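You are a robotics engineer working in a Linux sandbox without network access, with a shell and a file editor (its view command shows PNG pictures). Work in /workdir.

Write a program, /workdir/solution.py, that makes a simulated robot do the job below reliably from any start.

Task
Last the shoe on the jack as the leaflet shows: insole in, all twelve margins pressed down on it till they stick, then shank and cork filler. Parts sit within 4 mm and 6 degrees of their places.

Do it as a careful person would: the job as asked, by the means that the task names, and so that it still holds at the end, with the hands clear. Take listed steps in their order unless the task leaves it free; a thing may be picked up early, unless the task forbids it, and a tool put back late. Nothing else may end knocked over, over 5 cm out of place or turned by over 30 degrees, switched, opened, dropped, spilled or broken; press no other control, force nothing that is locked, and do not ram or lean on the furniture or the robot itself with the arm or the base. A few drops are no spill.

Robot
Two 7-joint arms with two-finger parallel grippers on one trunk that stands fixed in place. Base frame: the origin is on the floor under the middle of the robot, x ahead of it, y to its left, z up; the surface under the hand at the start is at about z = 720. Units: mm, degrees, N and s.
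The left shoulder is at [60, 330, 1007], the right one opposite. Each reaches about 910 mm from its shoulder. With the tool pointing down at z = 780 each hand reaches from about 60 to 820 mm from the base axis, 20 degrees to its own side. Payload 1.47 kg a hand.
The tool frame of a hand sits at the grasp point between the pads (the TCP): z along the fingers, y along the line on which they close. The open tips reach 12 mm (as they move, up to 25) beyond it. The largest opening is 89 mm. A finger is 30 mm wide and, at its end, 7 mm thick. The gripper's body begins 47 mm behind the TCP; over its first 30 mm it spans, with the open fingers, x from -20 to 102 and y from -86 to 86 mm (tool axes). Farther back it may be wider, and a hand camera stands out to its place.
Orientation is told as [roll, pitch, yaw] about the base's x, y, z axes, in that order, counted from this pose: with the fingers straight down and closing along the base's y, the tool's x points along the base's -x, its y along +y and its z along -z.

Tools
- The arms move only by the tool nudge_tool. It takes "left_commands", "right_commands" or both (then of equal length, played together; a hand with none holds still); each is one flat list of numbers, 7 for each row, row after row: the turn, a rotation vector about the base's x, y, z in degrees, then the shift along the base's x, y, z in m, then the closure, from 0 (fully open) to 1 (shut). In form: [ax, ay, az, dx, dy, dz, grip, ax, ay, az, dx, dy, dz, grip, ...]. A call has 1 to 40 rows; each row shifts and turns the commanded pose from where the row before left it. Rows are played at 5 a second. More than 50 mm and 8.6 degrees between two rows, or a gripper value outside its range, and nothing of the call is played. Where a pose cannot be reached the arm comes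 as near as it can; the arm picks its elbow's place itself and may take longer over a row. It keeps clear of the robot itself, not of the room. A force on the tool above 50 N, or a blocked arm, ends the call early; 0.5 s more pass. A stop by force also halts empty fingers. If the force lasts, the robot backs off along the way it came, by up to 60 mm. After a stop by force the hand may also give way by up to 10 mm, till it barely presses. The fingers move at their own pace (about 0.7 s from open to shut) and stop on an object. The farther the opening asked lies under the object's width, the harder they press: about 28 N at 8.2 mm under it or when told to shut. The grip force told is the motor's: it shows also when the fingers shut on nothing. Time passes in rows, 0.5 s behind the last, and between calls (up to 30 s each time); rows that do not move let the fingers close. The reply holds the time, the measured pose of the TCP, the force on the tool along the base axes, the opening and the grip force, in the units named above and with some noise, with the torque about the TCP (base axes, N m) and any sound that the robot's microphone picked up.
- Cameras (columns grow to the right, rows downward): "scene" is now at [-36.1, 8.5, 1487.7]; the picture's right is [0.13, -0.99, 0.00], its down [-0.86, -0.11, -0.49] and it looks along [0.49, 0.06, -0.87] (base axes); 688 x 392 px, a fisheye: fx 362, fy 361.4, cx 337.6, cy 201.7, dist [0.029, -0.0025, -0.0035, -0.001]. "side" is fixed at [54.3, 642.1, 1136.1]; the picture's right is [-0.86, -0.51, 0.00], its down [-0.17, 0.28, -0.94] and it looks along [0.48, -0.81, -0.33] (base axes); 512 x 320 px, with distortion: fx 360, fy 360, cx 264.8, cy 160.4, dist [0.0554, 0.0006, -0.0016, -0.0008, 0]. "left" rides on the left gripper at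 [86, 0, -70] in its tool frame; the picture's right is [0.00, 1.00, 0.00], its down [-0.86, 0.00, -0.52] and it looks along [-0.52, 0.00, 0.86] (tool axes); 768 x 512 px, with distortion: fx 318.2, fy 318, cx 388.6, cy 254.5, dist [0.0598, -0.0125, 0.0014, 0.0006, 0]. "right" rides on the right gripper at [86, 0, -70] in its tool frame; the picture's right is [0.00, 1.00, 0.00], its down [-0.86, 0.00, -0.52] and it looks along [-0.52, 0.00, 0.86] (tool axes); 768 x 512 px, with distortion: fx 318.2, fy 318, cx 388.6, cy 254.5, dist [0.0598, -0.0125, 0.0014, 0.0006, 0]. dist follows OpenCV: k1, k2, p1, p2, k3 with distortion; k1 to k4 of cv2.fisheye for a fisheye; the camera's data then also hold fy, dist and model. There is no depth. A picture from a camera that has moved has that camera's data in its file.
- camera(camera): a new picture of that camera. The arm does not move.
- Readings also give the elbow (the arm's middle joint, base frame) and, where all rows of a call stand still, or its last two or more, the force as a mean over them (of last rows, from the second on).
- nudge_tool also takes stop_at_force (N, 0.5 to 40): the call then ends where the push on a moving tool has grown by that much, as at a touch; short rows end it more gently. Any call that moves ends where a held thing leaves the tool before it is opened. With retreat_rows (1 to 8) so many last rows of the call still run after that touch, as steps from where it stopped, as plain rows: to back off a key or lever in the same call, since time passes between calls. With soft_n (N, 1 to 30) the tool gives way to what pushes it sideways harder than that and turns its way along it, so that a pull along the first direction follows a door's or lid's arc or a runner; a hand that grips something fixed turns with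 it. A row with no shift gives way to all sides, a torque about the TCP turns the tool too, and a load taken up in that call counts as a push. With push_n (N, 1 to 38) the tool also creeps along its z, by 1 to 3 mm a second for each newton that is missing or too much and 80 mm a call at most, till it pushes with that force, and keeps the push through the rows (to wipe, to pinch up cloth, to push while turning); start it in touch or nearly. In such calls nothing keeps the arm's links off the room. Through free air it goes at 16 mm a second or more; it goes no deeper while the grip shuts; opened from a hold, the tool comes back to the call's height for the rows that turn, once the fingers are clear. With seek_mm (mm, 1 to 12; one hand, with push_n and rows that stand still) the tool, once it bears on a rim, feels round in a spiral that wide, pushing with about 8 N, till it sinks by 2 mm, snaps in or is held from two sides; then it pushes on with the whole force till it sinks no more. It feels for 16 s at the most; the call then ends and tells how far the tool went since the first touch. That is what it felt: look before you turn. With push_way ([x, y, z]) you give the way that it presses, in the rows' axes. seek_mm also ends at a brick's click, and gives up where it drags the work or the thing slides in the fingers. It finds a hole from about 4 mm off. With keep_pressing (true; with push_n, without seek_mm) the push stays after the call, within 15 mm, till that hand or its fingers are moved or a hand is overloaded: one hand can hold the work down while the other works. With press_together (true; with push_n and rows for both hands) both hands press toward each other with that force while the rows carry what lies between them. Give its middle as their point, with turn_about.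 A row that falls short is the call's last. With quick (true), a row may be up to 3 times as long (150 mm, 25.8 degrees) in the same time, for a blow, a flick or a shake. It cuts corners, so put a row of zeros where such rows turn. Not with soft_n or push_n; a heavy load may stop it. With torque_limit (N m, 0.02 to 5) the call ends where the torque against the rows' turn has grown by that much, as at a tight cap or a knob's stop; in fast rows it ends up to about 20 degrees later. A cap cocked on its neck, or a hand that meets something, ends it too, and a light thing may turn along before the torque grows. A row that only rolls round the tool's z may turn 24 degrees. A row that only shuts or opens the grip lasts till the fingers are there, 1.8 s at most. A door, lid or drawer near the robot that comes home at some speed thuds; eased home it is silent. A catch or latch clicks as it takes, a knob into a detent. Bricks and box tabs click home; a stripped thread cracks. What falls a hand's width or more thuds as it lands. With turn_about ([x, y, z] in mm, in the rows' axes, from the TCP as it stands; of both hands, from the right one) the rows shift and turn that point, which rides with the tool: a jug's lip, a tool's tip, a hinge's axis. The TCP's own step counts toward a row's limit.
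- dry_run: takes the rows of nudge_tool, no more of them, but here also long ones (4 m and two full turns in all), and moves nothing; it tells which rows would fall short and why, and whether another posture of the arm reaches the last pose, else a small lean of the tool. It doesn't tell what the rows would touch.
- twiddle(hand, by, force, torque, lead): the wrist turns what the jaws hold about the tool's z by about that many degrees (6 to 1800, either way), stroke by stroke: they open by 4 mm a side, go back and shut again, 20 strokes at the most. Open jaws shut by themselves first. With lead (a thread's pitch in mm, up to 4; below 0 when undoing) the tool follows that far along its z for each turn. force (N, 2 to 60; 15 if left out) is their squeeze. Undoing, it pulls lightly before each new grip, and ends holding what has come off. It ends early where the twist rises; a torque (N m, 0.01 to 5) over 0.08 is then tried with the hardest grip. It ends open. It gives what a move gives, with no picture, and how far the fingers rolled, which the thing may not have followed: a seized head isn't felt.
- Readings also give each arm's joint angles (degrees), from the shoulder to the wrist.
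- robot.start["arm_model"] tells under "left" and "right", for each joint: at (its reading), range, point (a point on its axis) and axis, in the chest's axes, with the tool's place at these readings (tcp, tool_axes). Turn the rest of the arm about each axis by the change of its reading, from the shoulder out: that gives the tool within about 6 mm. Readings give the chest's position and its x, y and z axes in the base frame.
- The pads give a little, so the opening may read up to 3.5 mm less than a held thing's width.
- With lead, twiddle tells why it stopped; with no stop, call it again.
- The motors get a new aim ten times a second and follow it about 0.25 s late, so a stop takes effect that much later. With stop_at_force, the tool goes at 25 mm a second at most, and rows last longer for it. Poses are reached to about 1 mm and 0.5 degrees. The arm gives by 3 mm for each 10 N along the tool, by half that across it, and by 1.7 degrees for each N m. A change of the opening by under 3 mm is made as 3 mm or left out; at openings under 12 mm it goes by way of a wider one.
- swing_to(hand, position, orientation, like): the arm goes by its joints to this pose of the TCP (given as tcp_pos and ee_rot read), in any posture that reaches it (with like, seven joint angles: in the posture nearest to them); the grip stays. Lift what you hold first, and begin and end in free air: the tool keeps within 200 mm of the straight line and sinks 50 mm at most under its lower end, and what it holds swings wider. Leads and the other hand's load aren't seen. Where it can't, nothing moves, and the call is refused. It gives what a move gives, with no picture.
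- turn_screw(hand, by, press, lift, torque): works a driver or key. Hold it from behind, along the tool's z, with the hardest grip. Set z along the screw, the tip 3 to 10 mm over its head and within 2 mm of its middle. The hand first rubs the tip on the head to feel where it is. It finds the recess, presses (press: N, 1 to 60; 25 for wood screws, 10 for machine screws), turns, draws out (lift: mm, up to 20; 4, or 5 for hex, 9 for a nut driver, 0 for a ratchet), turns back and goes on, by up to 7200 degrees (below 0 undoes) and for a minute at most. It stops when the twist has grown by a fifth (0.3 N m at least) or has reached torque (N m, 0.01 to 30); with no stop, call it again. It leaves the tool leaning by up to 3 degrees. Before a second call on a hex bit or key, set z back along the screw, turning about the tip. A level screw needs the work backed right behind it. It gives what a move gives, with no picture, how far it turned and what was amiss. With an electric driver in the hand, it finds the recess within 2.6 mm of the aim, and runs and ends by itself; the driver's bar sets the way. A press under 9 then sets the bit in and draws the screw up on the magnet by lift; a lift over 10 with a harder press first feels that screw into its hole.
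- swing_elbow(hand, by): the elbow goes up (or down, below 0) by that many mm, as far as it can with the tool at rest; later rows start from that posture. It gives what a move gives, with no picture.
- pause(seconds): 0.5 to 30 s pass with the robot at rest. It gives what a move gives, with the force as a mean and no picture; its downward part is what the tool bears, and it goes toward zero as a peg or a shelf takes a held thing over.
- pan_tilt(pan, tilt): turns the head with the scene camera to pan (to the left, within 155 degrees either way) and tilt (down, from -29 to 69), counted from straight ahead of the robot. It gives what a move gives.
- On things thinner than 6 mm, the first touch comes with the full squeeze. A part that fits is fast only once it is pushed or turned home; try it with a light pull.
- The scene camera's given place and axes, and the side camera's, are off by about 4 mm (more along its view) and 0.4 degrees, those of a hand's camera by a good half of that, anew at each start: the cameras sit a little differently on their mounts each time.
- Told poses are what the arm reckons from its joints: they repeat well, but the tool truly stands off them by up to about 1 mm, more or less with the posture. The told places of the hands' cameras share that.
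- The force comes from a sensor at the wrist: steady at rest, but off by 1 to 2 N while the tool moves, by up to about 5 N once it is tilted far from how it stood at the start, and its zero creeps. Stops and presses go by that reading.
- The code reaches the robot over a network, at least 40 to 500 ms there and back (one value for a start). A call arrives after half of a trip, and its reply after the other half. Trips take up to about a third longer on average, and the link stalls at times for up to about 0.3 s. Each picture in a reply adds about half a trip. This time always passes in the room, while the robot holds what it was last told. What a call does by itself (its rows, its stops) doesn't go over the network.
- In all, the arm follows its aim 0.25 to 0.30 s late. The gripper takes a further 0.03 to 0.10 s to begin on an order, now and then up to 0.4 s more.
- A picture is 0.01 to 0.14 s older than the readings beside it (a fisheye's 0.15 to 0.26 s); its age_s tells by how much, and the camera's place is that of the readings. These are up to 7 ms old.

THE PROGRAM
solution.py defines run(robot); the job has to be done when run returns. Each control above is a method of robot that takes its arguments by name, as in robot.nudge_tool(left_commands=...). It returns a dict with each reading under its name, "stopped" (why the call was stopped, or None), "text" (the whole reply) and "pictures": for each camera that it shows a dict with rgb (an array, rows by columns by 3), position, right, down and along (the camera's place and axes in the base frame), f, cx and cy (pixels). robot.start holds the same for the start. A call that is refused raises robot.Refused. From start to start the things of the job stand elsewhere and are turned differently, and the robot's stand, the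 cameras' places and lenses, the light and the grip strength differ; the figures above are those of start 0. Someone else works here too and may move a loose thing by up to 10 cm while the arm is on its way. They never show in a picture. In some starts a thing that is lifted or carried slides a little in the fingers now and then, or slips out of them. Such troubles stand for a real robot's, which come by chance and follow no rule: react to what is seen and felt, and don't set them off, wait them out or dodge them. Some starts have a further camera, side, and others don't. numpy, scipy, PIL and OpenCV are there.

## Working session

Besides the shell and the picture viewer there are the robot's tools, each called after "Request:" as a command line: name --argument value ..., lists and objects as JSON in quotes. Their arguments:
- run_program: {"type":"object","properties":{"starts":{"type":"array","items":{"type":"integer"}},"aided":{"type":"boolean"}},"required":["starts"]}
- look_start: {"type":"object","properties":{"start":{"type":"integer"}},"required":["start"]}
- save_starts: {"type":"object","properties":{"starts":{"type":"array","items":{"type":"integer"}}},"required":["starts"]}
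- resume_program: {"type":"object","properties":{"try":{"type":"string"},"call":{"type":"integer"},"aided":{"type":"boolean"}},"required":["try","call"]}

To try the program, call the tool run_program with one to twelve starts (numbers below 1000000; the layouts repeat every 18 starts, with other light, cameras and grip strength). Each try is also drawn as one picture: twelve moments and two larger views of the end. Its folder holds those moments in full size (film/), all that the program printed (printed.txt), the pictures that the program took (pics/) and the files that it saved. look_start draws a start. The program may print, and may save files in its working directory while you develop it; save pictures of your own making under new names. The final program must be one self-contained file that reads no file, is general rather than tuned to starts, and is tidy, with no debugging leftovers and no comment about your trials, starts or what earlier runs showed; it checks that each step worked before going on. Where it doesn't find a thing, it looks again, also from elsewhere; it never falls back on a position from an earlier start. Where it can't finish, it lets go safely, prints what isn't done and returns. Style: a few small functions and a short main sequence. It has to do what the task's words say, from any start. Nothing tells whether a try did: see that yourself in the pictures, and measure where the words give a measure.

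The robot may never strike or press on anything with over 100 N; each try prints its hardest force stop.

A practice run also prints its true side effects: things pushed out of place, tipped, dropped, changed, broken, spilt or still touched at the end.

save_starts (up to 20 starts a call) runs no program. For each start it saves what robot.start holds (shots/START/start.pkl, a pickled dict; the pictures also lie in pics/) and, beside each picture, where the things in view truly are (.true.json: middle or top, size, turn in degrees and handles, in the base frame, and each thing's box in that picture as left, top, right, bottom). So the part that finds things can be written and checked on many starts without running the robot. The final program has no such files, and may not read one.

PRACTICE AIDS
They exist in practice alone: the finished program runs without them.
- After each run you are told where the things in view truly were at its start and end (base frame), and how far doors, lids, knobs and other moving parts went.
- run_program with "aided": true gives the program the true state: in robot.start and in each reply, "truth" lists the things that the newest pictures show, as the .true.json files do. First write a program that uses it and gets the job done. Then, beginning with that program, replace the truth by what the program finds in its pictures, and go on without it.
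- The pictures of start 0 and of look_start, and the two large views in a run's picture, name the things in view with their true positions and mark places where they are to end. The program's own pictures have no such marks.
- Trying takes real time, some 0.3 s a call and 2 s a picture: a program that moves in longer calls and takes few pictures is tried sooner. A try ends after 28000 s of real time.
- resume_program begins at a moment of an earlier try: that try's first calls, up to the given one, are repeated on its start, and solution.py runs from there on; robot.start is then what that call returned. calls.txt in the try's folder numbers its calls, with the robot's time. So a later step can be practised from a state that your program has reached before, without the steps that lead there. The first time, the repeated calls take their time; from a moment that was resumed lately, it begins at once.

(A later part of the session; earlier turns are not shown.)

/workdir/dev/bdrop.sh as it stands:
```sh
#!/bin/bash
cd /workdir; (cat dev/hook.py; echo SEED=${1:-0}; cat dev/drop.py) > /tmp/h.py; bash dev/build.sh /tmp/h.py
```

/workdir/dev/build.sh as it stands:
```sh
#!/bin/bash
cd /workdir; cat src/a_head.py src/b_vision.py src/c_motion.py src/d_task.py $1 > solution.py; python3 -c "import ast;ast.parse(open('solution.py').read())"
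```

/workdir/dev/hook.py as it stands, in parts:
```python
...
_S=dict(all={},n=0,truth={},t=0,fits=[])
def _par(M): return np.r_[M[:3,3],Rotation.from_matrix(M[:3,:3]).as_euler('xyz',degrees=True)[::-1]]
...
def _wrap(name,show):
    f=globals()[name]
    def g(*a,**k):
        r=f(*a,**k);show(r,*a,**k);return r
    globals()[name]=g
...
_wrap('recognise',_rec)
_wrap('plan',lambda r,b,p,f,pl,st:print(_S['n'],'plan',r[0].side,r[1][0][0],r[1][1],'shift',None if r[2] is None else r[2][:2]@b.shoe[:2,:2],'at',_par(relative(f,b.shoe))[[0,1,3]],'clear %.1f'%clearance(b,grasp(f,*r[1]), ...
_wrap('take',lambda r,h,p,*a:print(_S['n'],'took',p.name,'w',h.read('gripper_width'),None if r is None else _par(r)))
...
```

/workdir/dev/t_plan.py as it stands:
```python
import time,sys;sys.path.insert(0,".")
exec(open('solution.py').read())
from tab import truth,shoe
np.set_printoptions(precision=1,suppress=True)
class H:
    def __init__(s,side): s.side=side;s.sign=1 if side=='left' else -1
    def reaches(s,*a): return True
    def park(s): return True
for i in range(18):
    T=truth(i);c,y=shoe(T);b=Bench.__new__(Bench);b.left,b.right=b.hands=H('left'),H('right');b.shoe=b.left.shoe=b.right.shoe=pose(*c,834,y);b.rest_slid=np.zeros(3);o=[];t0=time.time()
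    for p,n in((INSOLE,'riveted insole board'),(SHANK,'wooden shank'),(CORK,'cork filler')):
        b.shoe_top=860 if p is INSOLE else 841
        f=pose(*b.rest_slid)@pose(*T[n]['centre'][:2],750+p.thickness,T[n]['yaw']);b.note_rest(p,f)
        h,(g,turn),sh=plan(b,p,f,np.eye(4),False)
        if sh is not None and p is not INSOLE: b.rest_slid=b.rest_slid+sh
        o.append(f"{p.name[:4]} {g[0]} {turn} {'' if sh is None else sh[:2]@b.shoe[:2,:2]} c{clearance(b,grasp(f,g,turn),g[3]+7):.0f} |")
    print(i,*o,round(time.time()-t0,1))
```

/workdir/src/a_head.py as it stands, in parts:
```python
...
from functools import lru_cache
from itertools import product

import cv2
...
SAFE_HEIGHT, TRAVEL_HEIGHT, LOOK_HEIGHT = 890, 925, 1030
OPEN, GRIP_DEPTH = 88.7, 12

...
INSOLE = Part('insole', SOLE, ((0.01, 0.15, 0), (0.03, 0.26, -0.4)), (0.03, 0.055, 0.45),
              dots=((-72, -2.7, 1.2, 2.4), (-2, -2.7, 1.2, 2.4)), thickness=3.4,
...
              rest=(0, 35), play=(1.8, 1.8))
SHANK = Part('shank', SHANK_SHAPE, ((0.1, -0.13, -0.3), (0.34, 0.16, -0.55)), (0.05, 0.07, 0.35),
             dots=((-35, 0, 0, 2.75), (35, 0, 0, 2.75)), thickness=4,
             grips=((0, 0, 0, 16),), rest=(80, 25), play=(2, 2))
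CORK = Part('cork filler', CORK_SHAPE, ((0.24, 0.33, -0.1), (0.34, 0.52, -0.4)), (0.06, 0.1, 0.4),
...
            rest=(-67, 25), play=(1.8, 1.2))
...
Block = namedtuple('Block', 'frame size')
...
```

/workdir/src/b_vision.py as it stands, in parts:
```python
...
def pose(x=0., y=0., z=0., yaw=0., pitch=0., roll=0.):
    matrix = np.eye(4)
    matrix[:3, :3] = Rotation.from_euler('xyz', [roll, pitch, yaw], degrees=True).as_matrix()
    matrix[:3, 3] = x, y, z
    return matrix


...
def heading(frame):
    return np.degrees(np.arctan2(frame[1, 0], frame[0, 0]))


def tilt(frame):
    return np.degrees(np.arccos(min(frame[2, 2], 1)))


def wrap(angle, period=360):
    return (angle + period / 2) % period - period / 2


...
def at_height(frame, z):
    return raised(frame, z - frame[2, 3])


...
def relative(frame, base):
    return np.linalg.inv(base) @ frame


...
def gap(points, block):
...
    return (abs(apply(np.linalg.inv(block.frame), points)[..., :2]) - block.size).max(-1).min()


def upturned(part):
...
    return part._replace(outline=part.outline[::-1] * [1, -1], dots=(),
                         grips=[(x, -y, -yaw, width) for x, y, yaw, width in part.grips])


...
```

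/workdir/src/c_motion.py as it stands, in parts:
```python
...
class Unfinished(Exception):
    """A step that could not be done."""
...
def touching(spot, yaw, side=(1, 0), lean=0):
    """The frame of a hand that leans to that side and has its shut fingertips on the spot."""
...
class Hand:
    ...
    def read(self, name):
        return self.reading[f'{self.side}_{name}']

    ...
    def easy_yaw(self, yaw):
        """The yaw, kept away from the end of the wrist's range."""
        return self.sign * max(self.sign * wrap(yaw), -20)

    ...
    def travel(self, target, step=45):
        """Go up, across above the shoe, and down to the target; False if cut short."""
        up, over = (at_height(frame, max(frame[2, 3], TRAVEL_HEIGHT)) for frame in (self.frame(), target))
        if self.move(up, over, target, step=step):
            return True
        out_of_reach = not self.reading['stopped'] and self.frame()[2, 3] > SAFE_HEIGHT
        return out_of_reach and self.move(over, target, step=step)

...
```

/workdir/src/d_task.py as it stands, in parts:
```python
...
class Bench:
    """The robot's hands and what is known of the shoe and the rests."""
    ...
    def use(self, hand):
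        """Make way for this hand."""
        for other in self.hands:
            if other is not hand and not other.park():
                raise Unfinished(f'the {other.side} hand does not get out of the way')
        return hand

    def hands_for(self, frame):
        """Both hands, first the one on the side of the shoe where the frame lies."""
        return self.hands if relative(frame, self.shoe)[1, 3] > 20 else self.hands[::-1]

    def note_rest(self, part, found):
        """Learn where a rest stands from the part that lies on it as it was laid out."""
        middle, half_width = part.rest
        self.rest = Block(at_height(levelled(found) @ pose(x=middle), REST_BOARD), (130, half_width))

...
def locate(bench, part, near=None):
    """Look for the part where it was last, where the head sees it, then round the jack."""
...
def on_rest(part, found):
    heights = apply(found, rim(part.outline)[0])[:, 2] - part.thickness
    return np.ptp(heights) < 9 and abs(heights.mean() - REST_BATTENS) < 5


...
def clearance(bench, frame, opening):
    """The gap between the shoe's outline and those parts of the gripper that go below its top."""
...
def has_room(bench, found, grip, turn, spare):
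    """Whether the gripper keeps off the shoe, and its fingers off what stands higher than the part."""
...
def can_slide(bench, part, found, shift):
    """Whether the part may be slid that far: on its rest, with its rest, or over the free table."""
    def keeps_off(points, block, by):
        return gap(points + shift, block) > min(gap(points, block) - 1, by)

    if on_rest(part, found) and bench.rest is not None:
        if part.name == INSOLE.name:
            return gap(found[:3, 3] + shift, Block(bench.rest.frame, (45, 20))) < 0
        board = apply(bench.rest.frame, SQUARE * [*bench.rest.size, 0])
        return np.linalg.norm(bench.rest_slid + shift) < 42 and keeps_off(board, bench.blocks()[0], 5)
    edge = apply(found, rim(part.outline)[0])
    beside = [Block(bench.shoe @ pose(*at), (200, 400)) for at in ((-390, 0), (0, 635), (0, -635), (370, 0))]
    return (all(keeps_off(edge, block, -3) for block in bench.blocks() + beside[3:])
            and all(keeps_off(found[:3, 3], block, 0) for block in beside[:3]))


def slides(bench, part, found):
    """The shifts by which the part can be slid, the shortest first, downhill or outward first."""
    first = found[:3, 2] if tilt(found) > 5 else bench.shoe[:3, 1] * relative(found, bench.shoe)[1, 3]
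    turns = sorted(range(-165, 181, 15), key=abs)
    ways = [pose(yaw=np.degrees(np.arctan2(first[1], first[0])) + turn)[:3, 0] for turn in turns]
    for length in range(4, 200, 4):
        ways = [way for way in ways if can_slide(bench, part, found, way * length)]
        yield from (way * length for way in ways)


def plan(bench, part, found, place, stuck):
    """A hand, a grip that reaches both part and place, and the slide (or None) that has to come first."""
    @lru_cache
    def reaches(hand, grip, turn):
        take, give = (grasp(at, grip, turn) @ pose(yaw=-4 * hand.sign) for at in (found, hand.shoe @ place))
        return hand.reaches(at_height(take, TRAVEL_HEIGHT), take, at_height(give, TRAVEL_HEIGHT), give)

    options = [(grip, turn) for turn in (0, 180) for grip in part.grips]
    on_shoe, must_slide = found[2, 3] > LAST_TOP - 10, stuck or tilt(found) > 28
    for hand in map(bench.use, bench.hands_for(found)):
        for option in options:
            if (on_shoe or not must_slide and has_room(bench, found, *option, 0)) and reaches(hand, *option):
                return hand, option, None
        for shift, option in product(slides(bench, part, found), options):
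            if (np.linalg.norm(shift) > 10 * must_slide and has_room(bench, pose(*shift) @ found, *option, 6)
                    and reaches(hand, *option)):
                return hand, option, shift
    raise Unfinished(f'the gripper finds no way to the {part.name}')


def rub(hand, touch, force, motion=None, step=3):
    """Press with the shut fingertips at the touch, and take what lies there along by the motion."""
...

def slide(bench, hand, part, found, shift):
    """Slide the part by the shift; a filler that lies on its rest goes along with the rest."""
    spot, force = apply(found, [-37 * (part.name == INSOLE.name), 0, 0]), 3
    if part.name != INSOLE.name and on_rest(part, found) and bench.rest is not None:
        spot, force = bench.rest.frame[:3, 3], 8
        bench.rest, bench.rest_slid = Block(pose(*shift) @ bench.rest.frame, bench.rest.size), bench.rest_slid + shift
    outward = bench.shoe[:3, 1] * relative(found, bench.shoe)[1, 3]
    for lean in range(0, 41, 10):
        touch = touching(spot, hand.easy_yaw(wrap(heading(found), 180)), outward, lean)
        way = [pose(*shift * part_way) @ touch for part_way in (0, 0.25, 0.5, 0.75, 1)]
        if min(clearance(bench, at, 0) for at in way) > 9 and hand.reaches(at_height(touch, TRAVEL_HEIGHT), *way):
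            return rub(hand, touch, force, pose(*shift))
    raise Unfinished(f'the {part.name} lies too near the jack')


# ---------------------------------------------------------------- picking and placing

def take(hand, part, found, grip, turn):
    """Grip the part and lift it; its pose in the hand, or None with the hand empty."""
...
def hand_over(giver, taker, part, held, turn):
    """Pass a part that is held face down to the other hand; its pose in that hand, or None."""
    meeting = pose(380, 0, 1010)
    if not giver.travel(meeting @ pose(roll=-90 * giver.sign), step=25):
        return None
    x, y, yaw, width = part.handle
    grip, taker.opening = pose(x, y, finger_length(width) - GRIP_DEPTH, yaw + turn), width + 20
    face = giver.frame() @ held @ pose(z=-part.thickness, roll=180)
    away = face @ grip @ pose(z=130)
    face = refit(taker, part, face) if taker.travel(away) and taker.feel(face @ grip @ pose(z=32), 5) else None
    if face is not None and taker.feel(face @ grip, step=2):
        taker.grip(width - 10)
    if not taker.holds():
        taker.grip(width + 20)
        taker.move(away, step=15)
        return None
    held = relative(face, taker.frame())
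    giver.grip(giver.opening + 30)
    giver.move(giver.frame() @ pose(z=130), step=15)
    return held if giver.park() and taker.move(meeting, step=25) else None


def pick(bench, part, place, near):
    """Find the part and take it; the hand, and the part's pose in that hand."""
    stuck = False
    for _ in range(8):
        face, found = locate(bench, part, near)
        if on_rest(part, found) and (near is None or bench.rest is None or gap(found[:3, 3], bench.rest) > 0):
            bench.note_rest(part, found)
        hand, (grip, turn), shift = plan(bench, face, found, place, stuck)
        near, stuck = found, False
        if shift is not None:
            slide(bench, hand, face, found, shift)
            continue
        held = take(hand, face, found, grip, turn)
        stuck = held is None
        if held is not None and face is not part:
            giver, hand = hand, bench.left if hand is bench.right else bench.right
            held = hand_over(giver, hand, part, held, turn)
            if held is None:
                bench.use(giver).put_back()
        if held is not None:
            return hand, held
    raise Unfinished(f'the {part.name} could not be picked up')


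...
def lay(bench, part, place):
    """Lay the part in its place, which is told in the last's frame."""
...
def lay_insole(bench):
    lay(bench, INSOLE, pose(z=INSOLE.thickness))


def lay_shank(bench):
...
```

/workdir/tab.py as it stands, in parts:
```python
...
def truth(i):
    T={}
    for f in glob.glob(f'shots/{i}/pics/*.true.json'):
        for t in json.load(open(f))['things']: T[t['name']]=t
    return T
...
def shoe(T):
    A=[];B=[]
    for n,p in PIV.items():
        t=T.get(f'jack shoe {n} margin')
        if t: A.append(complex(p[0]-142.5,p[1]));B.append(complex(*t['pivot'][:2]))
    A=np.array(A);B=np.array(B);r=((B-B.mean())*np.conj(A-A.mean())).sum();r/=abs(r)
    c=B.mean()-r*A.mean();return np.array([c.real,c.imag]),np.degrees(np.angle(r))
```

```bash
cd /workdir && python3 - <<'E'
def sub(s,a,b,n=1):
    assert s.count(a)>=1,a
    return s.replace(a,b)
def between(s,a,b,new):
    i=s.index(a);j=s.index(b,i);return s[:i]+new+s[j:]
s=open('src/a_head.py').read()
s=sub(s,"from itertools import product\n","from heapq import heappop, heappush\nfrom itertools import product\n")
s=sub(s,"OPEN, GRIP_DEPTH = 88.7, 12","OPEN, GRIP_DEPTH, REST_TRAVEL = 88.7, 12, 44")
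open('src/a_head.py','w').write(s)
s=open('src/d_task.py').read()
s=sub(s,'''    def note_rest(self''','''    def outward(self, frame):
        """The level direction away from the jack on the frame's side."""
        return self.shoe[:3, 1] * np.sign(relative(frame, self.shoe)[1, 3])

    def note_rest(self''')
s=sub(s,"np.linalg.norm(bench.rest_slid + shift) < 42","np.linalg.norm(bench.rest_slid + shift) < REST_TRAVEL")
s=sub(s,"(0, -635), (370, 0))]","(0, -635), (380, 0))]")
s=between(s,"def slides(","def plan(",'''def slides(bench, part, found):
    """The shifts that sliding the part can give, the shortest first, each with its first stretch."""
    downhill = found[:2, 2] @ bench.shoe[:2, :2] * (tilt(found) > 15)
    queue, seen = [(0, (0, 0), None)], {(0, 0)}
    while queue:
        _, cell, stretch = heappop(queue)
        shift = 5 * bench.shoe[:3, :2] @ cell
        if can_slide(bench, part, found, shift):
            stretch = shift if np.linalg.norm(shift) < 60 else stretch
            yield shift, stretch
            for near in set(product(*((at - 1, at, at + 1) for at in cell))) - seen:
                seen.add(near)
                heappush(queue, (np.hypot(*near) - downhill @ near, near, stretch))


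''')
s=sub(s,'''the slide (or None) that has to come first."""''','''the slide that has to come first, if any."""''')
s=sub(s,'''        for shift, option in product(slides(bench, part, found), options):
            if (np.linalg.norm(shift) > 10 * must_slide and has_room(bench, pose(*shift) @ found, *option, 6)
                    and reaches(hand, *option)):
                return hand, option, shift
    raise Unfinished(f'the gripper finds no way to the {part.name}')
''','''        for shift, stretch in slides(bench, part, found):
            for option in options if np.linalg.norm(shift) > 12 * must_slide else ():
                if has_room(bench, pose(*shift) @ found, *option, 5) and reaches(hand, *option):
                    return hand, option, stretch
    return None
''')
s=between(s,"def slide(","# ---------------------------------------------------------------- picking",'''def slide(bench, hand, spot, shift, force):
    """Slide the thing whose top and heading the spot gives, leaning the hand away from the shoe."""
    for lean in range(0, 41, 10):
        touch = touching(spot[:3, 3], hand.easy_yaw(wrap(heading(spot), 180)), bench.outward(spot), lean)
        way = [pose(*by * shift) @ touch for by in (0, 0.5, 1)]
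        if min(clearance(bench, at, 0) for at in way) > 9 and hand.reaches(at_height(touch, TRAVEL_HEIGHT), *way):
            return rub(hand, touch, force, pose(*shift))
    raise Unfinished('a part lies too near the jack')


def slide_rest(bench, hand, shift):
    slide(bench, hand, bench.rest.frame, shift, 8)
    bench.rest = Block(pose(*0.8 * shift) @ bench.rest.frame, bench.rest.size)
    bench.rest_slid = bench.rest_slid + shift


def make_room(bench, hand, part, found, shift):
    """Slide the part by the shift; a filler that lies on its rest goes along with the rest."""
    if part.name == INSOLE.name:
        slide(bench, hand, found @ pose(x=-37), shift, 3)
    elif on_rest(part, found):
        slide_rest(bench, hand, shift)
    else:
        slide(bench, hand, found, shift, 3)


def widen_gap(bench, part):
    """Slide the rest away from the jack as far as it may go, to free a part that lies between them."""
    by = REST_TRAVEL - np.linalg.norm(bench.rest_slid)
    if bench.rest is None or by < 8:
        raise Unfinished(f'the gripper finds no way to the {part.name}')
    slide_rest(bench, bench.use(bench.hands_for(bench.rest.frame)[0]), by * bench.outward(bench.rest.frame))


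''')
s=sub(s,'''    meeting = pose(380, 0, 1010)
    if not giver.travel(meeting @ pose(roll=-90 * giver.sign), step=25):''','''    meeting, askew = pose(400, 0, 1050), np.degrees(np.arctan2(-held[1, 2], held[2, 2]))
    if not giver.travel(meeting @ pose(pitch=22, roll=-90 * giver.sign - askew / 2), step=25):''')
s=between(s,"    for _ in range(8):\n        face, found = locate","        held = take(",'''    for _ in range(14):
        face, found = locate(bench, part, near)
        if on_rest(part, found) and (near is None or bench.rest is None or gap(found[:3, 3], bench.rest) > 0):
            bench.note_rest(part, found)
        way = plan(bench, face, found, place, stuck)
        near, stuck = found, False
        if way is None:
            widen_gap(bench, part)
            continue
        hand, (grip, turn), shift = way
        if shift is not None:
            make_room(bench, hand, face, found, shift)
            continue
''')
s=sub(s,"    lay(bench, INSOLE, pose(z=INSOLE.thickness))\n","    lay(bench, INSOLE, pose(z=INSOLE.thickness))\n    bench.rest, bench.rest_slid = None, np.zeros(3)\n")
s=sub(s,"if on_rest(part, found) and bench.rest is not None:\n        if part.name","if on_rest(part, found):\n        if part.name")
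open('src/d_task.py','w').write(s)
s=open('dev/hook.py').read()
s=sub(s,"_wrap('plan',lambda r,b,p,f,pl,st:print(","_wrap('plan',lambda r,b,p,f,pl,st:print(_S['n'],'plan NONE',_par(relative(f,b.shoe))) if r is None else print(")
open('dev/hook.py','w').write(s)
E
bash dev/build.sh; python3 dev/t_plan.py | grep '\[\|110\|180'; cat > /tmp/t2.py <<'E'
exec(open('dev/t_plan.py').read().split('for i in range(18)')[0])
def case(i,restpart,rp,face,f,top,slid=0):
    T=truth(i);c,y=shoe(T);b=Bench.__new__(Bench);b.left,b.right=b.hands=H('left'),H('right');b.shoe=b.left.shoe=b.right.shoe=pose(*c,834,y);b.rest_slid=np.zeros(3);b.shoe_top=top
    b.note_rest(restpart,rp);b.rest=Block(pose(*slid*b.outward(rp))@b.rest.frame,b.rest.size);t0=time.time();r=plan(b,face,f,np.eye(4),False);print(i,r and r[1:],round(time.time()-t0,1))
case(3,SHANK,pose(387.5,-208.1,753.5,-20.5),SHANK,pose(375.8,-157.4,723.4,-32.8,.5,-10.5),841)
for s in(0,29):case(15,CORK,pose(537,-221,754,-17),upturned(CORK),pose(529.7,-153.6,721.6,4.7,.7,-2.3),841,s)
for s in(0,35):case(1,INSOLE,pose(428,123,753,16),upturned(INSOLE),pose(357.8,51.8,743.8,11.6,2.4,25.3),860,s)
case(1,INSOLE,pose(428,123,753,16),upturned(INSOLE),pose(402.1,77,749.3,14.7,.4,37.8),860)
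case(13,INSOLE,pose(372,64,753,-3),INSOLE,pose(375.6,117.4,741.3,-6.7,-2.6,-30),860)
case(13,INSOLE,pose(372,64,753,-3),INSOLE,pose(354.9,137.4,733.7,-1.7,-1.6,-16.2),860)
E
python3 /tmp/t2.py
```

```text
0 inso -26 0  c53 | shan 0 0  c67 | cork -7 0 [ -5. -10.] c-1 | 0.1
2 inso -26 0  c77 | shan 0 0  c20 | cork -7 0 [ -0. -15.] c-4 | 0.1
4 inso -26 0 [ 0. 15.] c-3 | shan 0 0  c8 | cork -7 0  c46 | 0.2
5 inso -26 0  c56 | shan 0 0 [-10. -25.] c-17 | cork -7 0  c53 | 0.2
6 inso -26 0  c74 | shan 0 0  c34 | cork -7 0 [ -0. -10.] c0 | 0.0
7 inso -26 0  c55 | shan 0 0  c67 | cork -7 0 [-10. -25.] c-17 | 0.2
9 inso -26 0  c37 | shan 0 180  c10 | cork -7 0  c74 | 0.0
11 inso -26 0  c83 | shan 0 0 [ -0. -10.] c1 | cork -7 0  c66 | 0.0
12 inso -110 0  c12 | shan 0 0  c61 | cork -7 0 [  0. -15.] c-4 | 0.1
13 inso -110 0  c9 | shan 0 0  c89 | cork -7 0  c80 | 0.0
3 (((0, 0, 0, 16), 180), array([55.,  0.,  0.])) 0.5
15 None 0.5
15 (((-7, 0, -2.6, 47), 0), array([ 50., -25.,   0.])) 0.7
1 None 0.0
1 (((-110, 0.4, 1.5, 60.5), 0), array([-35.,   5.,   0.])) 0.3
1 None 0.3
13 (((-110, -0.4, -1.5, 60.5), 0), array([-0., 25.,  0.])) 0.0
13 (((-26, -4.1, -3.4, 56), 0), array([-0., 15.,  0.])) 0.0
```

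```bash
cd /workdir && ls && wc -l src/*.py
```

```text
dev
pics
runs
shots
solution.py
src
src_v1
src_v2
start0
tab.py
   79 src/a_head.py
  235 src/b_vision.py
  140 src/c_motion.py
  474 src/d_task.py
  928 total
```

```bash
cd /workdir && cat src/a_head.py src/b_vision.py
```

```text
"""Last a shoe on the jack: insole, twelve margins, shank, cork filler.

Units are mm, degrees and N. A pose is a 4 x 4 matrix in the base frame. A part's
frame lies in its top face, x toward the toe. A hand's frame lies at the TCP and is
parallel to the base frame while the fingers point down and close along y.
"""
from collections import namedtuple
from functools import lru_cache
from heapq import heappop, heappush
from itertools import product

import cv2
import numpy as np
from scipy.optimize import least_squares
from scipy.spatial.transform import Rotation

TABLE_TOP, JACK_BASE, REST_BOARD, REST_BATTENS, LAST_TOP, HINGE = 720, 730, 740, 750, 834, 837
SAFE_HEIGHT, TRAVEL_HEIGHT, LOOK_HEIGHT = 890, 925, 1030
OPEN, GRIP_DEPTH, REST_TRAVEL = 88.7, 12, 44

SOLE = np.array([
    (-141, -2.5), (-138, -13.5), (-132.7, -20.6), (-125.2, -25.6), (-113.7, -29.2), (-89.8, -31.2),
    (-44.7, -29.8), (-14.8, -32.1), (-2.3, -34.4), (20.2, -39.9), (42.2, -42.9), (54.2, -43.4),
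    (73.2, -41.4), (86.7, -38.7), (105.3, -31.3), (127.8, -19.8), (136, -14.1), (141, -7.7),
    (141, 12.3), (136.2, 21), (124.7, 28.6), (109.3, 35.9), (97.8, 39.8), (85.8, 42.5),
    (72.8, 43.3), (57.8, 43), (43.3, 40.8), (20.2, 30.8), (5.2, 25.6), (-13.3, 21.7), (-28.3, 22.2),
    (-50.3, 24.5), (-73.8, 29), (-91.8, 30.1), (-113.3, 29.6), (-122.8, 27.4), (-132.3, 21.8),
    (-138.2, 13.8), (-141, 4.5)])
CORK_SHAPE = np.array([
    (-48.8, -17.1), (-47, -20.5), (-44.5, -22), (-29.7, -23.7), (-18, -23.9), (-1.2, -22.4),
    (9.5, -20.2), (28.5, -12.2), (45.8, -2.8), (48.5, 0.1), (49, 5.9), (46, 9.9), (32, 17),
    (13.3, 23.3), (0.5, 24.1), (-14.2, 23.8), (-24, 22.8), (-45.5, 13.2), (-48.7, 9.4)])
SHANK_SHAPE = np.array([(-50, -4), (-46, -8), (46, -8), (50, -4),
                        (50, 4), (46, 8), (-46, 8), (-50, 4)], float)

# colours: the ends of the part's range, as log red/green, log green/blue and log brightness
#   counted from the table's; spread: how far they stray.
# dots: (x, y, z, radius) of rivets or holes.
# grips: (x, y, yaw, width) of places where its edges run about parallel.
# handle: a further grip, by which the other hand can take it over.
# rest: the middle of its rest, counted along the part, and that rest's half width.
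# play: how far it may lie off its place, along and across, before it is slid there.
Part = namedtuple('Part', 'name outline colours spread dots thickness grips handle rest play',
                  defaults=[(), 0, (), None, None, None])
LAST = Part('last', SOLE, ((-0.2, 0.05, 0.2), (-0.28, 0.4, -0.1)), (0.07, 0.12, 0.5))
INSOLE = Part('insole', SOLE, ((0.01, 0.15, 0), (0.03, 0.26, -0.4)), (0.03, 0.055, 0.45),
              dots=((-72, -2.7, 1.2, 2.4), (-2, -2.7, 1.2, 2.4)), thickness=3.4,
              grips=((-26, -4.1, -3.4, 56), (-110, -0.4, -1.5, 60.5)), handle=(-68, -1.5, -3, 60),
              rest=(0, 35), play=(1.8, 1.8))
SHANK = Part('shank', SHANK_SHAPE, ((0.1, -0.13, -0.3), (0.34, 0.16, -0.55)), (0.05, 0.07, 0.35),
             dots=((-35, 0, 0, 2.75), (35, 0, 0, 2.75)), thickness=4,
             grips=((0, 0, 0, 16),), rest=(80, 25), play=(2, 2))
CORK = Part('cork filler', CORK_SHAPE, ((0.24, 0.33, -0.1), (0.34, 0.52, -0.4)), (0.06, 0.1, 0.4),
            thickness=4, grips=((-7, 0, 2.6, 47),), handle=(28, 2.5, 2, 42),
            rest=(-67, 25), play=(1.8, 1.2))
SHANK_ON_INSOLE, CORK_ON_LAST = (-37, -2.7, 4), (72.8, -1, 7.4)

# A level rectangle: the frame in the middle of its top, and its half length and half width.
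Block = namedtuple('Block', 'frame size')

# The margins in the leaflet's order: the middle of the hinge and its heading, inward to its left.
MARGINS = (
    {'toe tip': (142.5, 3, 90), 'inner toe': (111.6, 36, 157.6), 'outer toe': (111.6, -30, 26)},
    {'inner ball': (50.5, 44, 190.4), 'outer ball': (51.6, -45, 0.6),
     'inner waist': (-19.5, 27, 184), 'outer waist': (-19.5, -36, -7.5)},
    {'inner quarter': (-83.5, 31, 175.4), 'outer quarter': (-83.8, -33, -0.6),
     'inner heel corner': (-126.5, 28, 207.3), 'outer heel corner': (-126.5, -27, -28.1),
     'heel back': (-142.8, 0, -90)})

SQUARE = np.array([(x, y, 0) for x, y in product(np.linspace(-1, 1, 13), repeat=2) if 1 in (abs(x), abs(y))])

# The corners of the shut fingertips, in the hand's frame.
FINGERTIPS = np.array([(x, y, -25) for x in (-15, 15) for y in (-7, 7)])

# The straight edges of the open right-side finger against what lies behind it, in the hand's frame.
FINGER_EDGES = np.array([
    (13.96, -44.35, 22.29, 13.98, -44.35, -8.35), (9.29, -44.35, -10.84, -10.81, -44.35, -10.9),
    (-15, -47.2, -11.27, -15, -51.27, -11.24), (-15, -52.26, -8.75, -15, -52.27, 4.58),
    (-14, -53.91, 6.95, -14, -54.02, 26.57), (-17, -52.55, 29.46, -17, -55.13, 30.04)]).reshape(-1, 2, 3)


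# ---------------------------------------------------------------- geometry

def pose(x=0., y=0., z=0., yaw=0., pitch=0., roll=0.):
    matrix = np.eye(4)
    matrix[:3, :3] = Rotation.from_euler('xyz', [roll, pitch, yaw], degrees=True).as_matrix()
    matrix[:3, 3] = x, y, z
    return matrix


def apply(frame, points):
    return np.asarray(points, float) @ frame[:3, :3].T + frame[:3, 3]


def heading(frame):
    return np.degrees(np.arctan2(frame[1, 0], frame[0, 0]))


def tilt(frame):
    return np.degrees(np.arccos(min(frame[2, 2], 1)))


def wrap(angle, period=360):
    return (angle + period / 2) % period - period / 2


def raised(frame, by):
    return pose(z=by) @ frame


def at_height(frame, z):
    return raised(frame, z - frame[2, 3])


def levelled(frame):
    return pose(*frame[:3, 3], heading(frame))


def relative(frame, base):
    return np.linalg.inv(base) @ frame


def distance(frame, other):
    """The level distance between two frames."""
    return np.linalg.norm((frame - other)[:2, 3])


def angles(frame):
    """Yaw, pitch and roll."""
    return Rotation.from_matrix(frame[:3, :3]).as_euler('xyz', degrees=True)[::-1]


def gap(points, block):
    """How far the points stay outside the block, seen from above; below 0 if one is inside."""
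    return (abs(apply(np.linalg.inv(block.frame), points)[..., :2]) - block.size).max(-1).min()


def upturned(part):
    """The part as it looks when it lies face down, with its frame in the face that is up."""
    return part._replace(outline=part.outline[::-1] * [1, -1], dots=(),
                         grips=[(x, -y, -yaw, width) for x, y, yaw, width in part.grips])


def rim(outline, count=120):
    """Evenly spaced points on an anticlockwise outline, and their outward normals."""
    ring = np.vstack([outline, outline[:1]])
    run = np.r_[0, np.cumsum(np.linalg.norm(np.diff(ring, axis=0), axis=1))]
    at = np.linspace(0, run[-1], count, endpoint=False)
    points = np.column_stack([np.interp(at, run, ring[:, 0]), np.interp(at, run, ring[:, 1]), 0 * at])
    normals = np.cross(np.roll(points, -1, 0) - np.roll(points, 1, 0), [0, 0, 1])
    return points, normals / np.linalg.norm(normals, axis=1, keepdims=True)


# ---------------------------------------------------------------- vision

class View:
    """A picture with its camera; mount corrects the camera's told place."""

    def __init__(self, picture, mount=np.eye(4), table_colour=None):
        self.picture, self.table_colour, self.likenesses = picture, table_colour, {}
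        self.frame = np.eye(4)
        self.frame[:3] = np.column_stack([picture[k] for k in ('right', 'down', 'along', 'position')])
        self.frame = self.frame @ mount
        self.rgb = cv2.GaussianBlur(np.asarray(picture['rgb'], np.float32), (0, 0), 0.8)
        log = np.log(self.rgb + 10)
        self.colours = np.dstack([log[..., 0] - log[..., 1], log[..., 1] - log[..., 2], log[..., 1]])

    def project(self, points):
        p, k = self.picture, self.picture['dist']
        local = (points - self.frame[:3, 3]) @ self.frame[:3, :3]
        x, y = (local[..., i] / np.maximum(local[..., 2], 1e-3) for i in (0, 1))
        r2 = x * x + y * y + 1e-12
        if p['model'] == 'fisheye':
            angle = np.arctan(np.sqrt(r2))
            scale = angle * np.polyval([*k[3::-1], 1], angle ** 2) / np.sqrt(r2)
            x, y = x * scale, y * scale
        else:
            r2 = np.minimum(r2, 3)
            scale = 1 + r2 * (k[0] + r2 * (k[1] + r2 * k[4]))
            x, y = (x * scale + 2 * k[2] * x * y + k[3] * (r2 + 2 * x * x),
                    y * scale + 2 * k[3] * x * y + k[2] * (r2 + 2 * y * y))
        return np.stack([p['cx'] + p['f'] * x, p['cy'] + p['fy'] * y], -1)

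    def learn_table_colour(self, shoe):
        """Take the commonest light colour where the table lies on the near side of the leaflet."""
        grid = apply(at_height(shoe, TABLE_TOP), np.mgrid[-260:120:12, -300:301:12, :1].T[0])
        colours = sample(self.colours, self.project(grid)).reshape(-1, 3)
        near = (abs(colours[:, None] - colours) < [0.02, 0.035, 0.4]).all(2)
        self.table_colour = np.median(colours[near[(near.sum(1) * np.exp(2 * colours[:, 2])).argmax()]], 0)

    def likeness(self, part):
        """How well each pixel has the part's colour, from 0 to 1."""
        if part.name not in self.likenesses:
            first, last = (self.table_colour + part.colours) / part.spread
            away, axis = self.colours / part.spread - first, last - first
            away -= np.clip(away @ axis / (axis @ axis), 0, 1)[..., None] * axis
            self.likenesses[part.name] = np.exp(-0.5 * (away ** 2).sum(2)).astype(np.float32)
        return self.likenesses[part.name]


def sample(image, pixels):
    pixels = np.clip(pixels, -9, 2000).astype(np.float32)
    return cv2.remap(image, pixels[..., 0], pixels[..., 1], cv2.INTER_LINEAR)


def search(view, part, centre, height, radius, roll=0, cell=2.):
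    """Where within radius of centre the part's outline, narrowed by the roll, best holds its colour."""
    half = int((abs(part.outline).max() + 12) / cell)
    steps = np.arange(-half - int(radius / cell), half + int(radius / cell) + 1) * cell
    x, y = np.meshgrid(centre[0] + steps, centre[1] + steps)
    top_view = sample(view.likeness(part), view.project(np.dstack([x, y, np.full_like(x, height)])))
    best = (-1, None)
    for yaw in range(-88, 92 if part is SHANK else 272, 4):
        corners = part.outline @ pose(yaw=yaw, roll=roll)[:2, :2].T / cell + half
        inside = np.zeros((2 * half + 1,) * 2, np.uint8)
        cv2.fillPoly(inside, [np.int32(corners * 16)], 1, shift=4)
        around = cv2.dilate(inside, np.ones((3, 3), np.uint8), iterations=int(9 / cell)) - inside
        template = np.float32(inside / inside.sum() - around / around.sum())
        _, score, _, (i, j) = cv2.minMaxLoc(cv2.matchTemplate(top_view, template, cv2.TM_CCORR))
        if score > best[0]:
            best = (score, pose(x[j + half, i + half], y[j + half, i + half], height, yaw))
    return best


def find_edges(view, likeness, pixels, normals, reach):
    """Where the likeness ends along the normals, within reach of the pixels, and how surely."""
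    contrast = view.rgb @ np.float32([[1, 0, 0.1], [-1, 1, 0.1], [0, -1, 0.1]])
    lines = pixels[:, None] + np.arange(-reach - 3, reach + 3.01, 0.25)[:, None] * normals[:, None]
    along = normals[:, None, ::-1] * [1, -1]
    colour, like = (sum(sample(image, lines + k * along) for k in (-1.5, 0, 1.5)) / 3
                    for image in (contrast, likeness))
    step = np.linalg.norm(colour[:, 16:-8] - colour[:, 8:-16], axis=2)
    leaves = np.clip(like[:, :-24] - like[:, 24:], 0, 1)
    rows, best = np.arange(len(pixels)), (np.sqrt(step) * np.minimum(leaves, 0.3)).argmax(1)
    visible = ((pixels > 3) & (pixels < np.array(likeness.shape[::-1]) - 4)).all(1)
    weight = visible * np.minimum(leaves[rows, best] / 0.2, 1) * np.minimum(step[rows, best] / 4, 1)
    return lines[rows, best + 12], normals, weight, visible


def fit_edges(likenesses, edges, spread, reaches):
    """Fit a model to the edges in one or more views; its parameters and the share that fits.

    edges(x, view) gives the pixels of the model's points and a normal pointing out of it at each.
    The parameters x are expected within spread of zero; reaches are search widths in pixels.
    """
    x = np.zeros(len(spread))
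    for reach in reaches:
        finds = [find_edges(view, like, *edges(x, view), reach) for view, like in likenesses.items()]
        found, normals, weight, visible = map(np.concatenate, zip(*finds))

        def misses(x):
            return ((np.vstack([edges(x, view)[0] for view in likenesses]) - found) * normals).sum(1)

        scale = max(reach / 5, 0.5)
        x = least_squares(lambda x: np.r_[weight * robust(misses(x), scale), x / spread], x,
                          x_scale=spread, max_nfev=15).x
    return x, np.mean((abs(misses(x)) < 1.5) & (weight > 0.4)) / max(visible.mean(), 0.7)


def robust(misses, scale):
    """Residuals whose squares give the Cauchy loss."""
    return np.sign(misses) * np.sqrt(np.log1p((misses / scale) ** 2))


def pixel_normals(view, points, tangents):
    pixels = view.project(points)
    along = view.project(points + 0.3 * tangents) - pixels
    along /= np.linalg.norm(along, axis=1, keepdims=True) + 1e-9
    return pixels, along[:, ::-1] * [-1, 1]


def silhouette(part, camera):
    """Points and tangents of the part's edges for a camera at that place, all in the part's frame."""
    points, normals = rim(part.outline) if part.outline is not None else np.zeros((2, 0, 3))
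    points[((camera - points) * normals).sum(1) > 0, 2] -= part.thickness / 2
    tangents = np.cross([0, 0, 1], normals)
    for *centre, radius in part.dots:
        axis = (camera - centre) / np.linalg.norm(camera - centre) if centre[2] else [0, 0, 1]
        ring = np.cross(axis, rim(np.array([(1, 0), (0, 1), (-1, 0), (0, -1)]), 12)[0])
        ring /= np.linalg.norm(ring, axis=1, keepdims=True)
        points = np.vstack([points, centre + radius * ring])
        tangents = np.vstack([tangents, np.cross(ring, axis)])
    return points, tangents


def fit_part(views, part, guess, spread, reaches=(16, 8, 4, 2)):
    """The part's pose near guess; spread is for its own x, y, z, yaw, pitch and roll."""
    shapes = {view: silhouette(part, relative(view.frame, guess)[:3, 3]) for view in views}

    def edges(x, view):
        frame, (points, tangents) = guess @ pose(*x), shapes[view]
        return pixel_normals(view, apply(frame, points), tangents @ frame[:3, :3].T)

    x, share = fit_edges({view: view.likeness(part) for view in views}, edges, np.array(spread), reaches)
    return guess @ pose(*x), share


def fit_mount(picture, hand):
    """How a hand's camera really sits, from the outlines of its open fingers."""
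    view = View(picture)
    told = view.frame
    lines = [np.linspace(a, b, int(np.linalg.norm(b - a) / 2) + 2) for a, b in FINGER_EDGES]
    points = np.vstack(lines)
    tangents = np.vstack([np.gradient(line, axis=0) for line in lines])
    points = apply(hand, np.vstack([points, points * [1, -1, 1]]))
    tangents = np.vstack([tangents, tangents * [-1, 1, -1]]) @ hand[:3, :3].T

    def edges(x, view):
        view.frame = told @ pose(*x)
        return pixel_normals(view, points, tangents)

    dark = np.clip(1 - view.rgb.mean(2) / 160, 0, 1)
    x, share = fit_edges({view: dark}, edges, np.array([2, 2, 2, .25, .25, .25]), (24, 12, 6, 3, 2))
    return pose(*x), share
```

```bash
cd /workdir && cat src/c_motion.py
```

```text
# ---------------------------------------------------------------- motion

class Unfinished(Exception):
    """A step that could not be done."""


def finger_length(opening):
    """How far the fingertips reach beyond the TCP."""
    return np.interp(opening, [0, 17, 35, 53, 71, OPEN], [25, 25.3, 24.4, 22.3, 18.4, 12])


def touching(spot, yaw, side=(1, 0), lean=0):
    """The frame of a hand that leans to that side and has its shut fingertips on the spot."""
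    axis = np.array([-side[1], side[0], 0]) / np.hypot(*side[:2])
    tool = pose(yaw=yaw)
    tool[:3, :3] = Rotation.from_rotvec(axis * lean, degrees=True).as_matrix() @ tool[:3, :3]
    corners = apply(tool, FINGERTIPS)
    return pose(*spot - np.average(corners, 0, np.exp(-corners[:, 2]))) @ tool


class Hand:
    """One arm with its gripper and camera, and the last's pose as this hand measures it."""

    def __init__(self, robot, side):
        self.robot, self.side, self.reading = robot, side, robot.start
        self.sign = 1 if side == 'left' else -1
        self.shoulder = np.array([60, 330 * self.sign])
        self.opening, self.taken_from = OPEN, None
        self.mount, self.table_colour, self.shoe = np.eye(4), None, None

    def read(self, name):
        return self.reading[f'{self.side}_{name}']

    def frame(self):
        return pose(*self.read('tcp_pos'), *self.read('ee_rot')[::-1])

    def easy_yaw(self, yaw):
        """The yaw, kept away from the end of the wrist's range."""
        return self.sign * max(self.sign * wrap(yaw), -20)

    def coordinates(self, frame):
        """Position, yaw, pitch and roll, with the yaw within the range that the wrist can turn."""
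        yaw, pitch, roll = angles(frame)
        middle = 105 * self.sign
        return np.r_[frame[:3, 3], middle + wrap(yaw - middle), pitch, roll]

    def rows(self, targets, step, turn):
        rows, here = [], self.frame()
        for target in targets:
            start, end = self.coordinates(here), self.coordinates(target)
            count = max(np.linalg.norm((end - start)[:3]) / step, abs(end - start)[3:].sum() / turn, 1)
            for point in np.linspace(start, end, int(np.ceil(count)) + 1)[1:]:
                there = pose(*point)
                rotation = Rotation.from_matrix(there[:3, :3] @ here[:3, :3].T).as_rotvec(degrees=True)
                rows.append([*rotation, *(there - here)[:3, 3] / 1000])
                here = there
        return rows

    def commands(self, rows):
        closure = 1 - self.opening / OPEN
        return {f'{self.side}_commands': [float(value) for row in rows for value in (*row, closure)]}

    def reaches(self, *targets):
        return 'every row is in reach' in self.robot.dry_run(**self.commands(self.rows(targets, 2000, 100)))

    def move(self, *targets, step=45, rest=0, **options):
        """Go through the targets by step mm a row, then stand for rest rows; False if cut short."""
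        rows = self.rows(targets, step, 8) + [[0] * 6] * rest
        for first in range(0, len(rows), 40):
            self.reading = self.robot.nudge_tool(**self.commands(rows[first:first + 40]), **options)
            if self.reading['stopped'] or any('out of reach' in key for key in self.reading):
                return False
        return True

    def travel(self, target, step=45):
        """Go up, across above the shoe, and down to the target; False if cut short."""
        up, over = (at_height(frame, max(frame[2, 3], TRAVEL_HEIGHT)) for frame in (self.frame(), target))
        if self.move(up, over, target, step=step):
            return True
        out_of_reach = not self.reading['stopped'] and self.frame()[2, 3] > SAFE_HEIGHT
        return out_of_reach and self.move(over, target, step=step)

    def rise(self, step=25):
        self.move(at_height(self.frame(), TRAVEL_HEIGHT), step=step)

    def feel(self, target, step=4, force=4):
        """Go slowly to the target; False if something is touched on the way."""
        return self.move(target, step=step, stop_at_force=force)

    def press(self, force, *targets, step=3):
        """Press down with that force, on the spot or while going through the targets."""
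        self.move(*targets, step=step, rest=2 if targets else 10, push_n=force, push_way=[0, 0, -1])

    def grip(self, opening):
        self.opening = min(max(opening, 0), OPEN)
        self.move(rest=2)

    def holds(self):
        return 2.5 < self.read('gripper_width') - self.opening < 13

    def let_go(self):
        self.grip(self.opening + 15)
        self.taken_from = None
        self.rise(step=15)

    def put_back(self):
        """Set a held part down where it was taken from."""
        if self.taken_from is not None and self.holds() and self.travel(raised(self.taken_from, 40), 25):
            self.feel(self.taken_from, step=3, force=3)
            self.let_go()

    def park(self):
        """Go to the hand's own side of the bench; False if it does not get there."""
        home = pose(330, 350 * self.sign, 1060)
        return distance(self.frame(), home) < 10 or self.travel(home) or self.travel(home)

    def view(self):
        return View(self.robot.camera(camera=self.side)['pictures'][self.side], self.mount, self.table_colour)

    def look_from(self, spot, height, yaw=0):
        """A view with the TCP at that height and the camera as near above the spot as it gets."""
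        wanted = pose(*spot[:2], height, self.easy_yaw(yaw)) @ pose(x=86)
        back = self.shoulder - wanted[:2, 3]
        frames = [pose(*back * by / np.linalg.norm(back)) @ wanted for by in range(0, 200, 25)]
        self.opening = OPEN
        self.travel(next(filter(self.reaches, frames), wanted))
        return self.view()

    def calibrate(self, shoe):
        """Learn the camera's mount and the table's colour from a picture beside the shoe."""
        for along in (-60, 0, -120):
            view = self.look_from(apply(shoe, [along, 110 * self.sign, 0]), LOOK_HEIGHT)
            mount, share = fit_mount(view.picture, self.frame())
            if share > 0.6:
                view.learn_table_colour(shoe)
                self.mount, self.table_colour = mount, view.table_colour
                return
        raise Unfinished(f'the {self.side} camera does not show its fingers')
```

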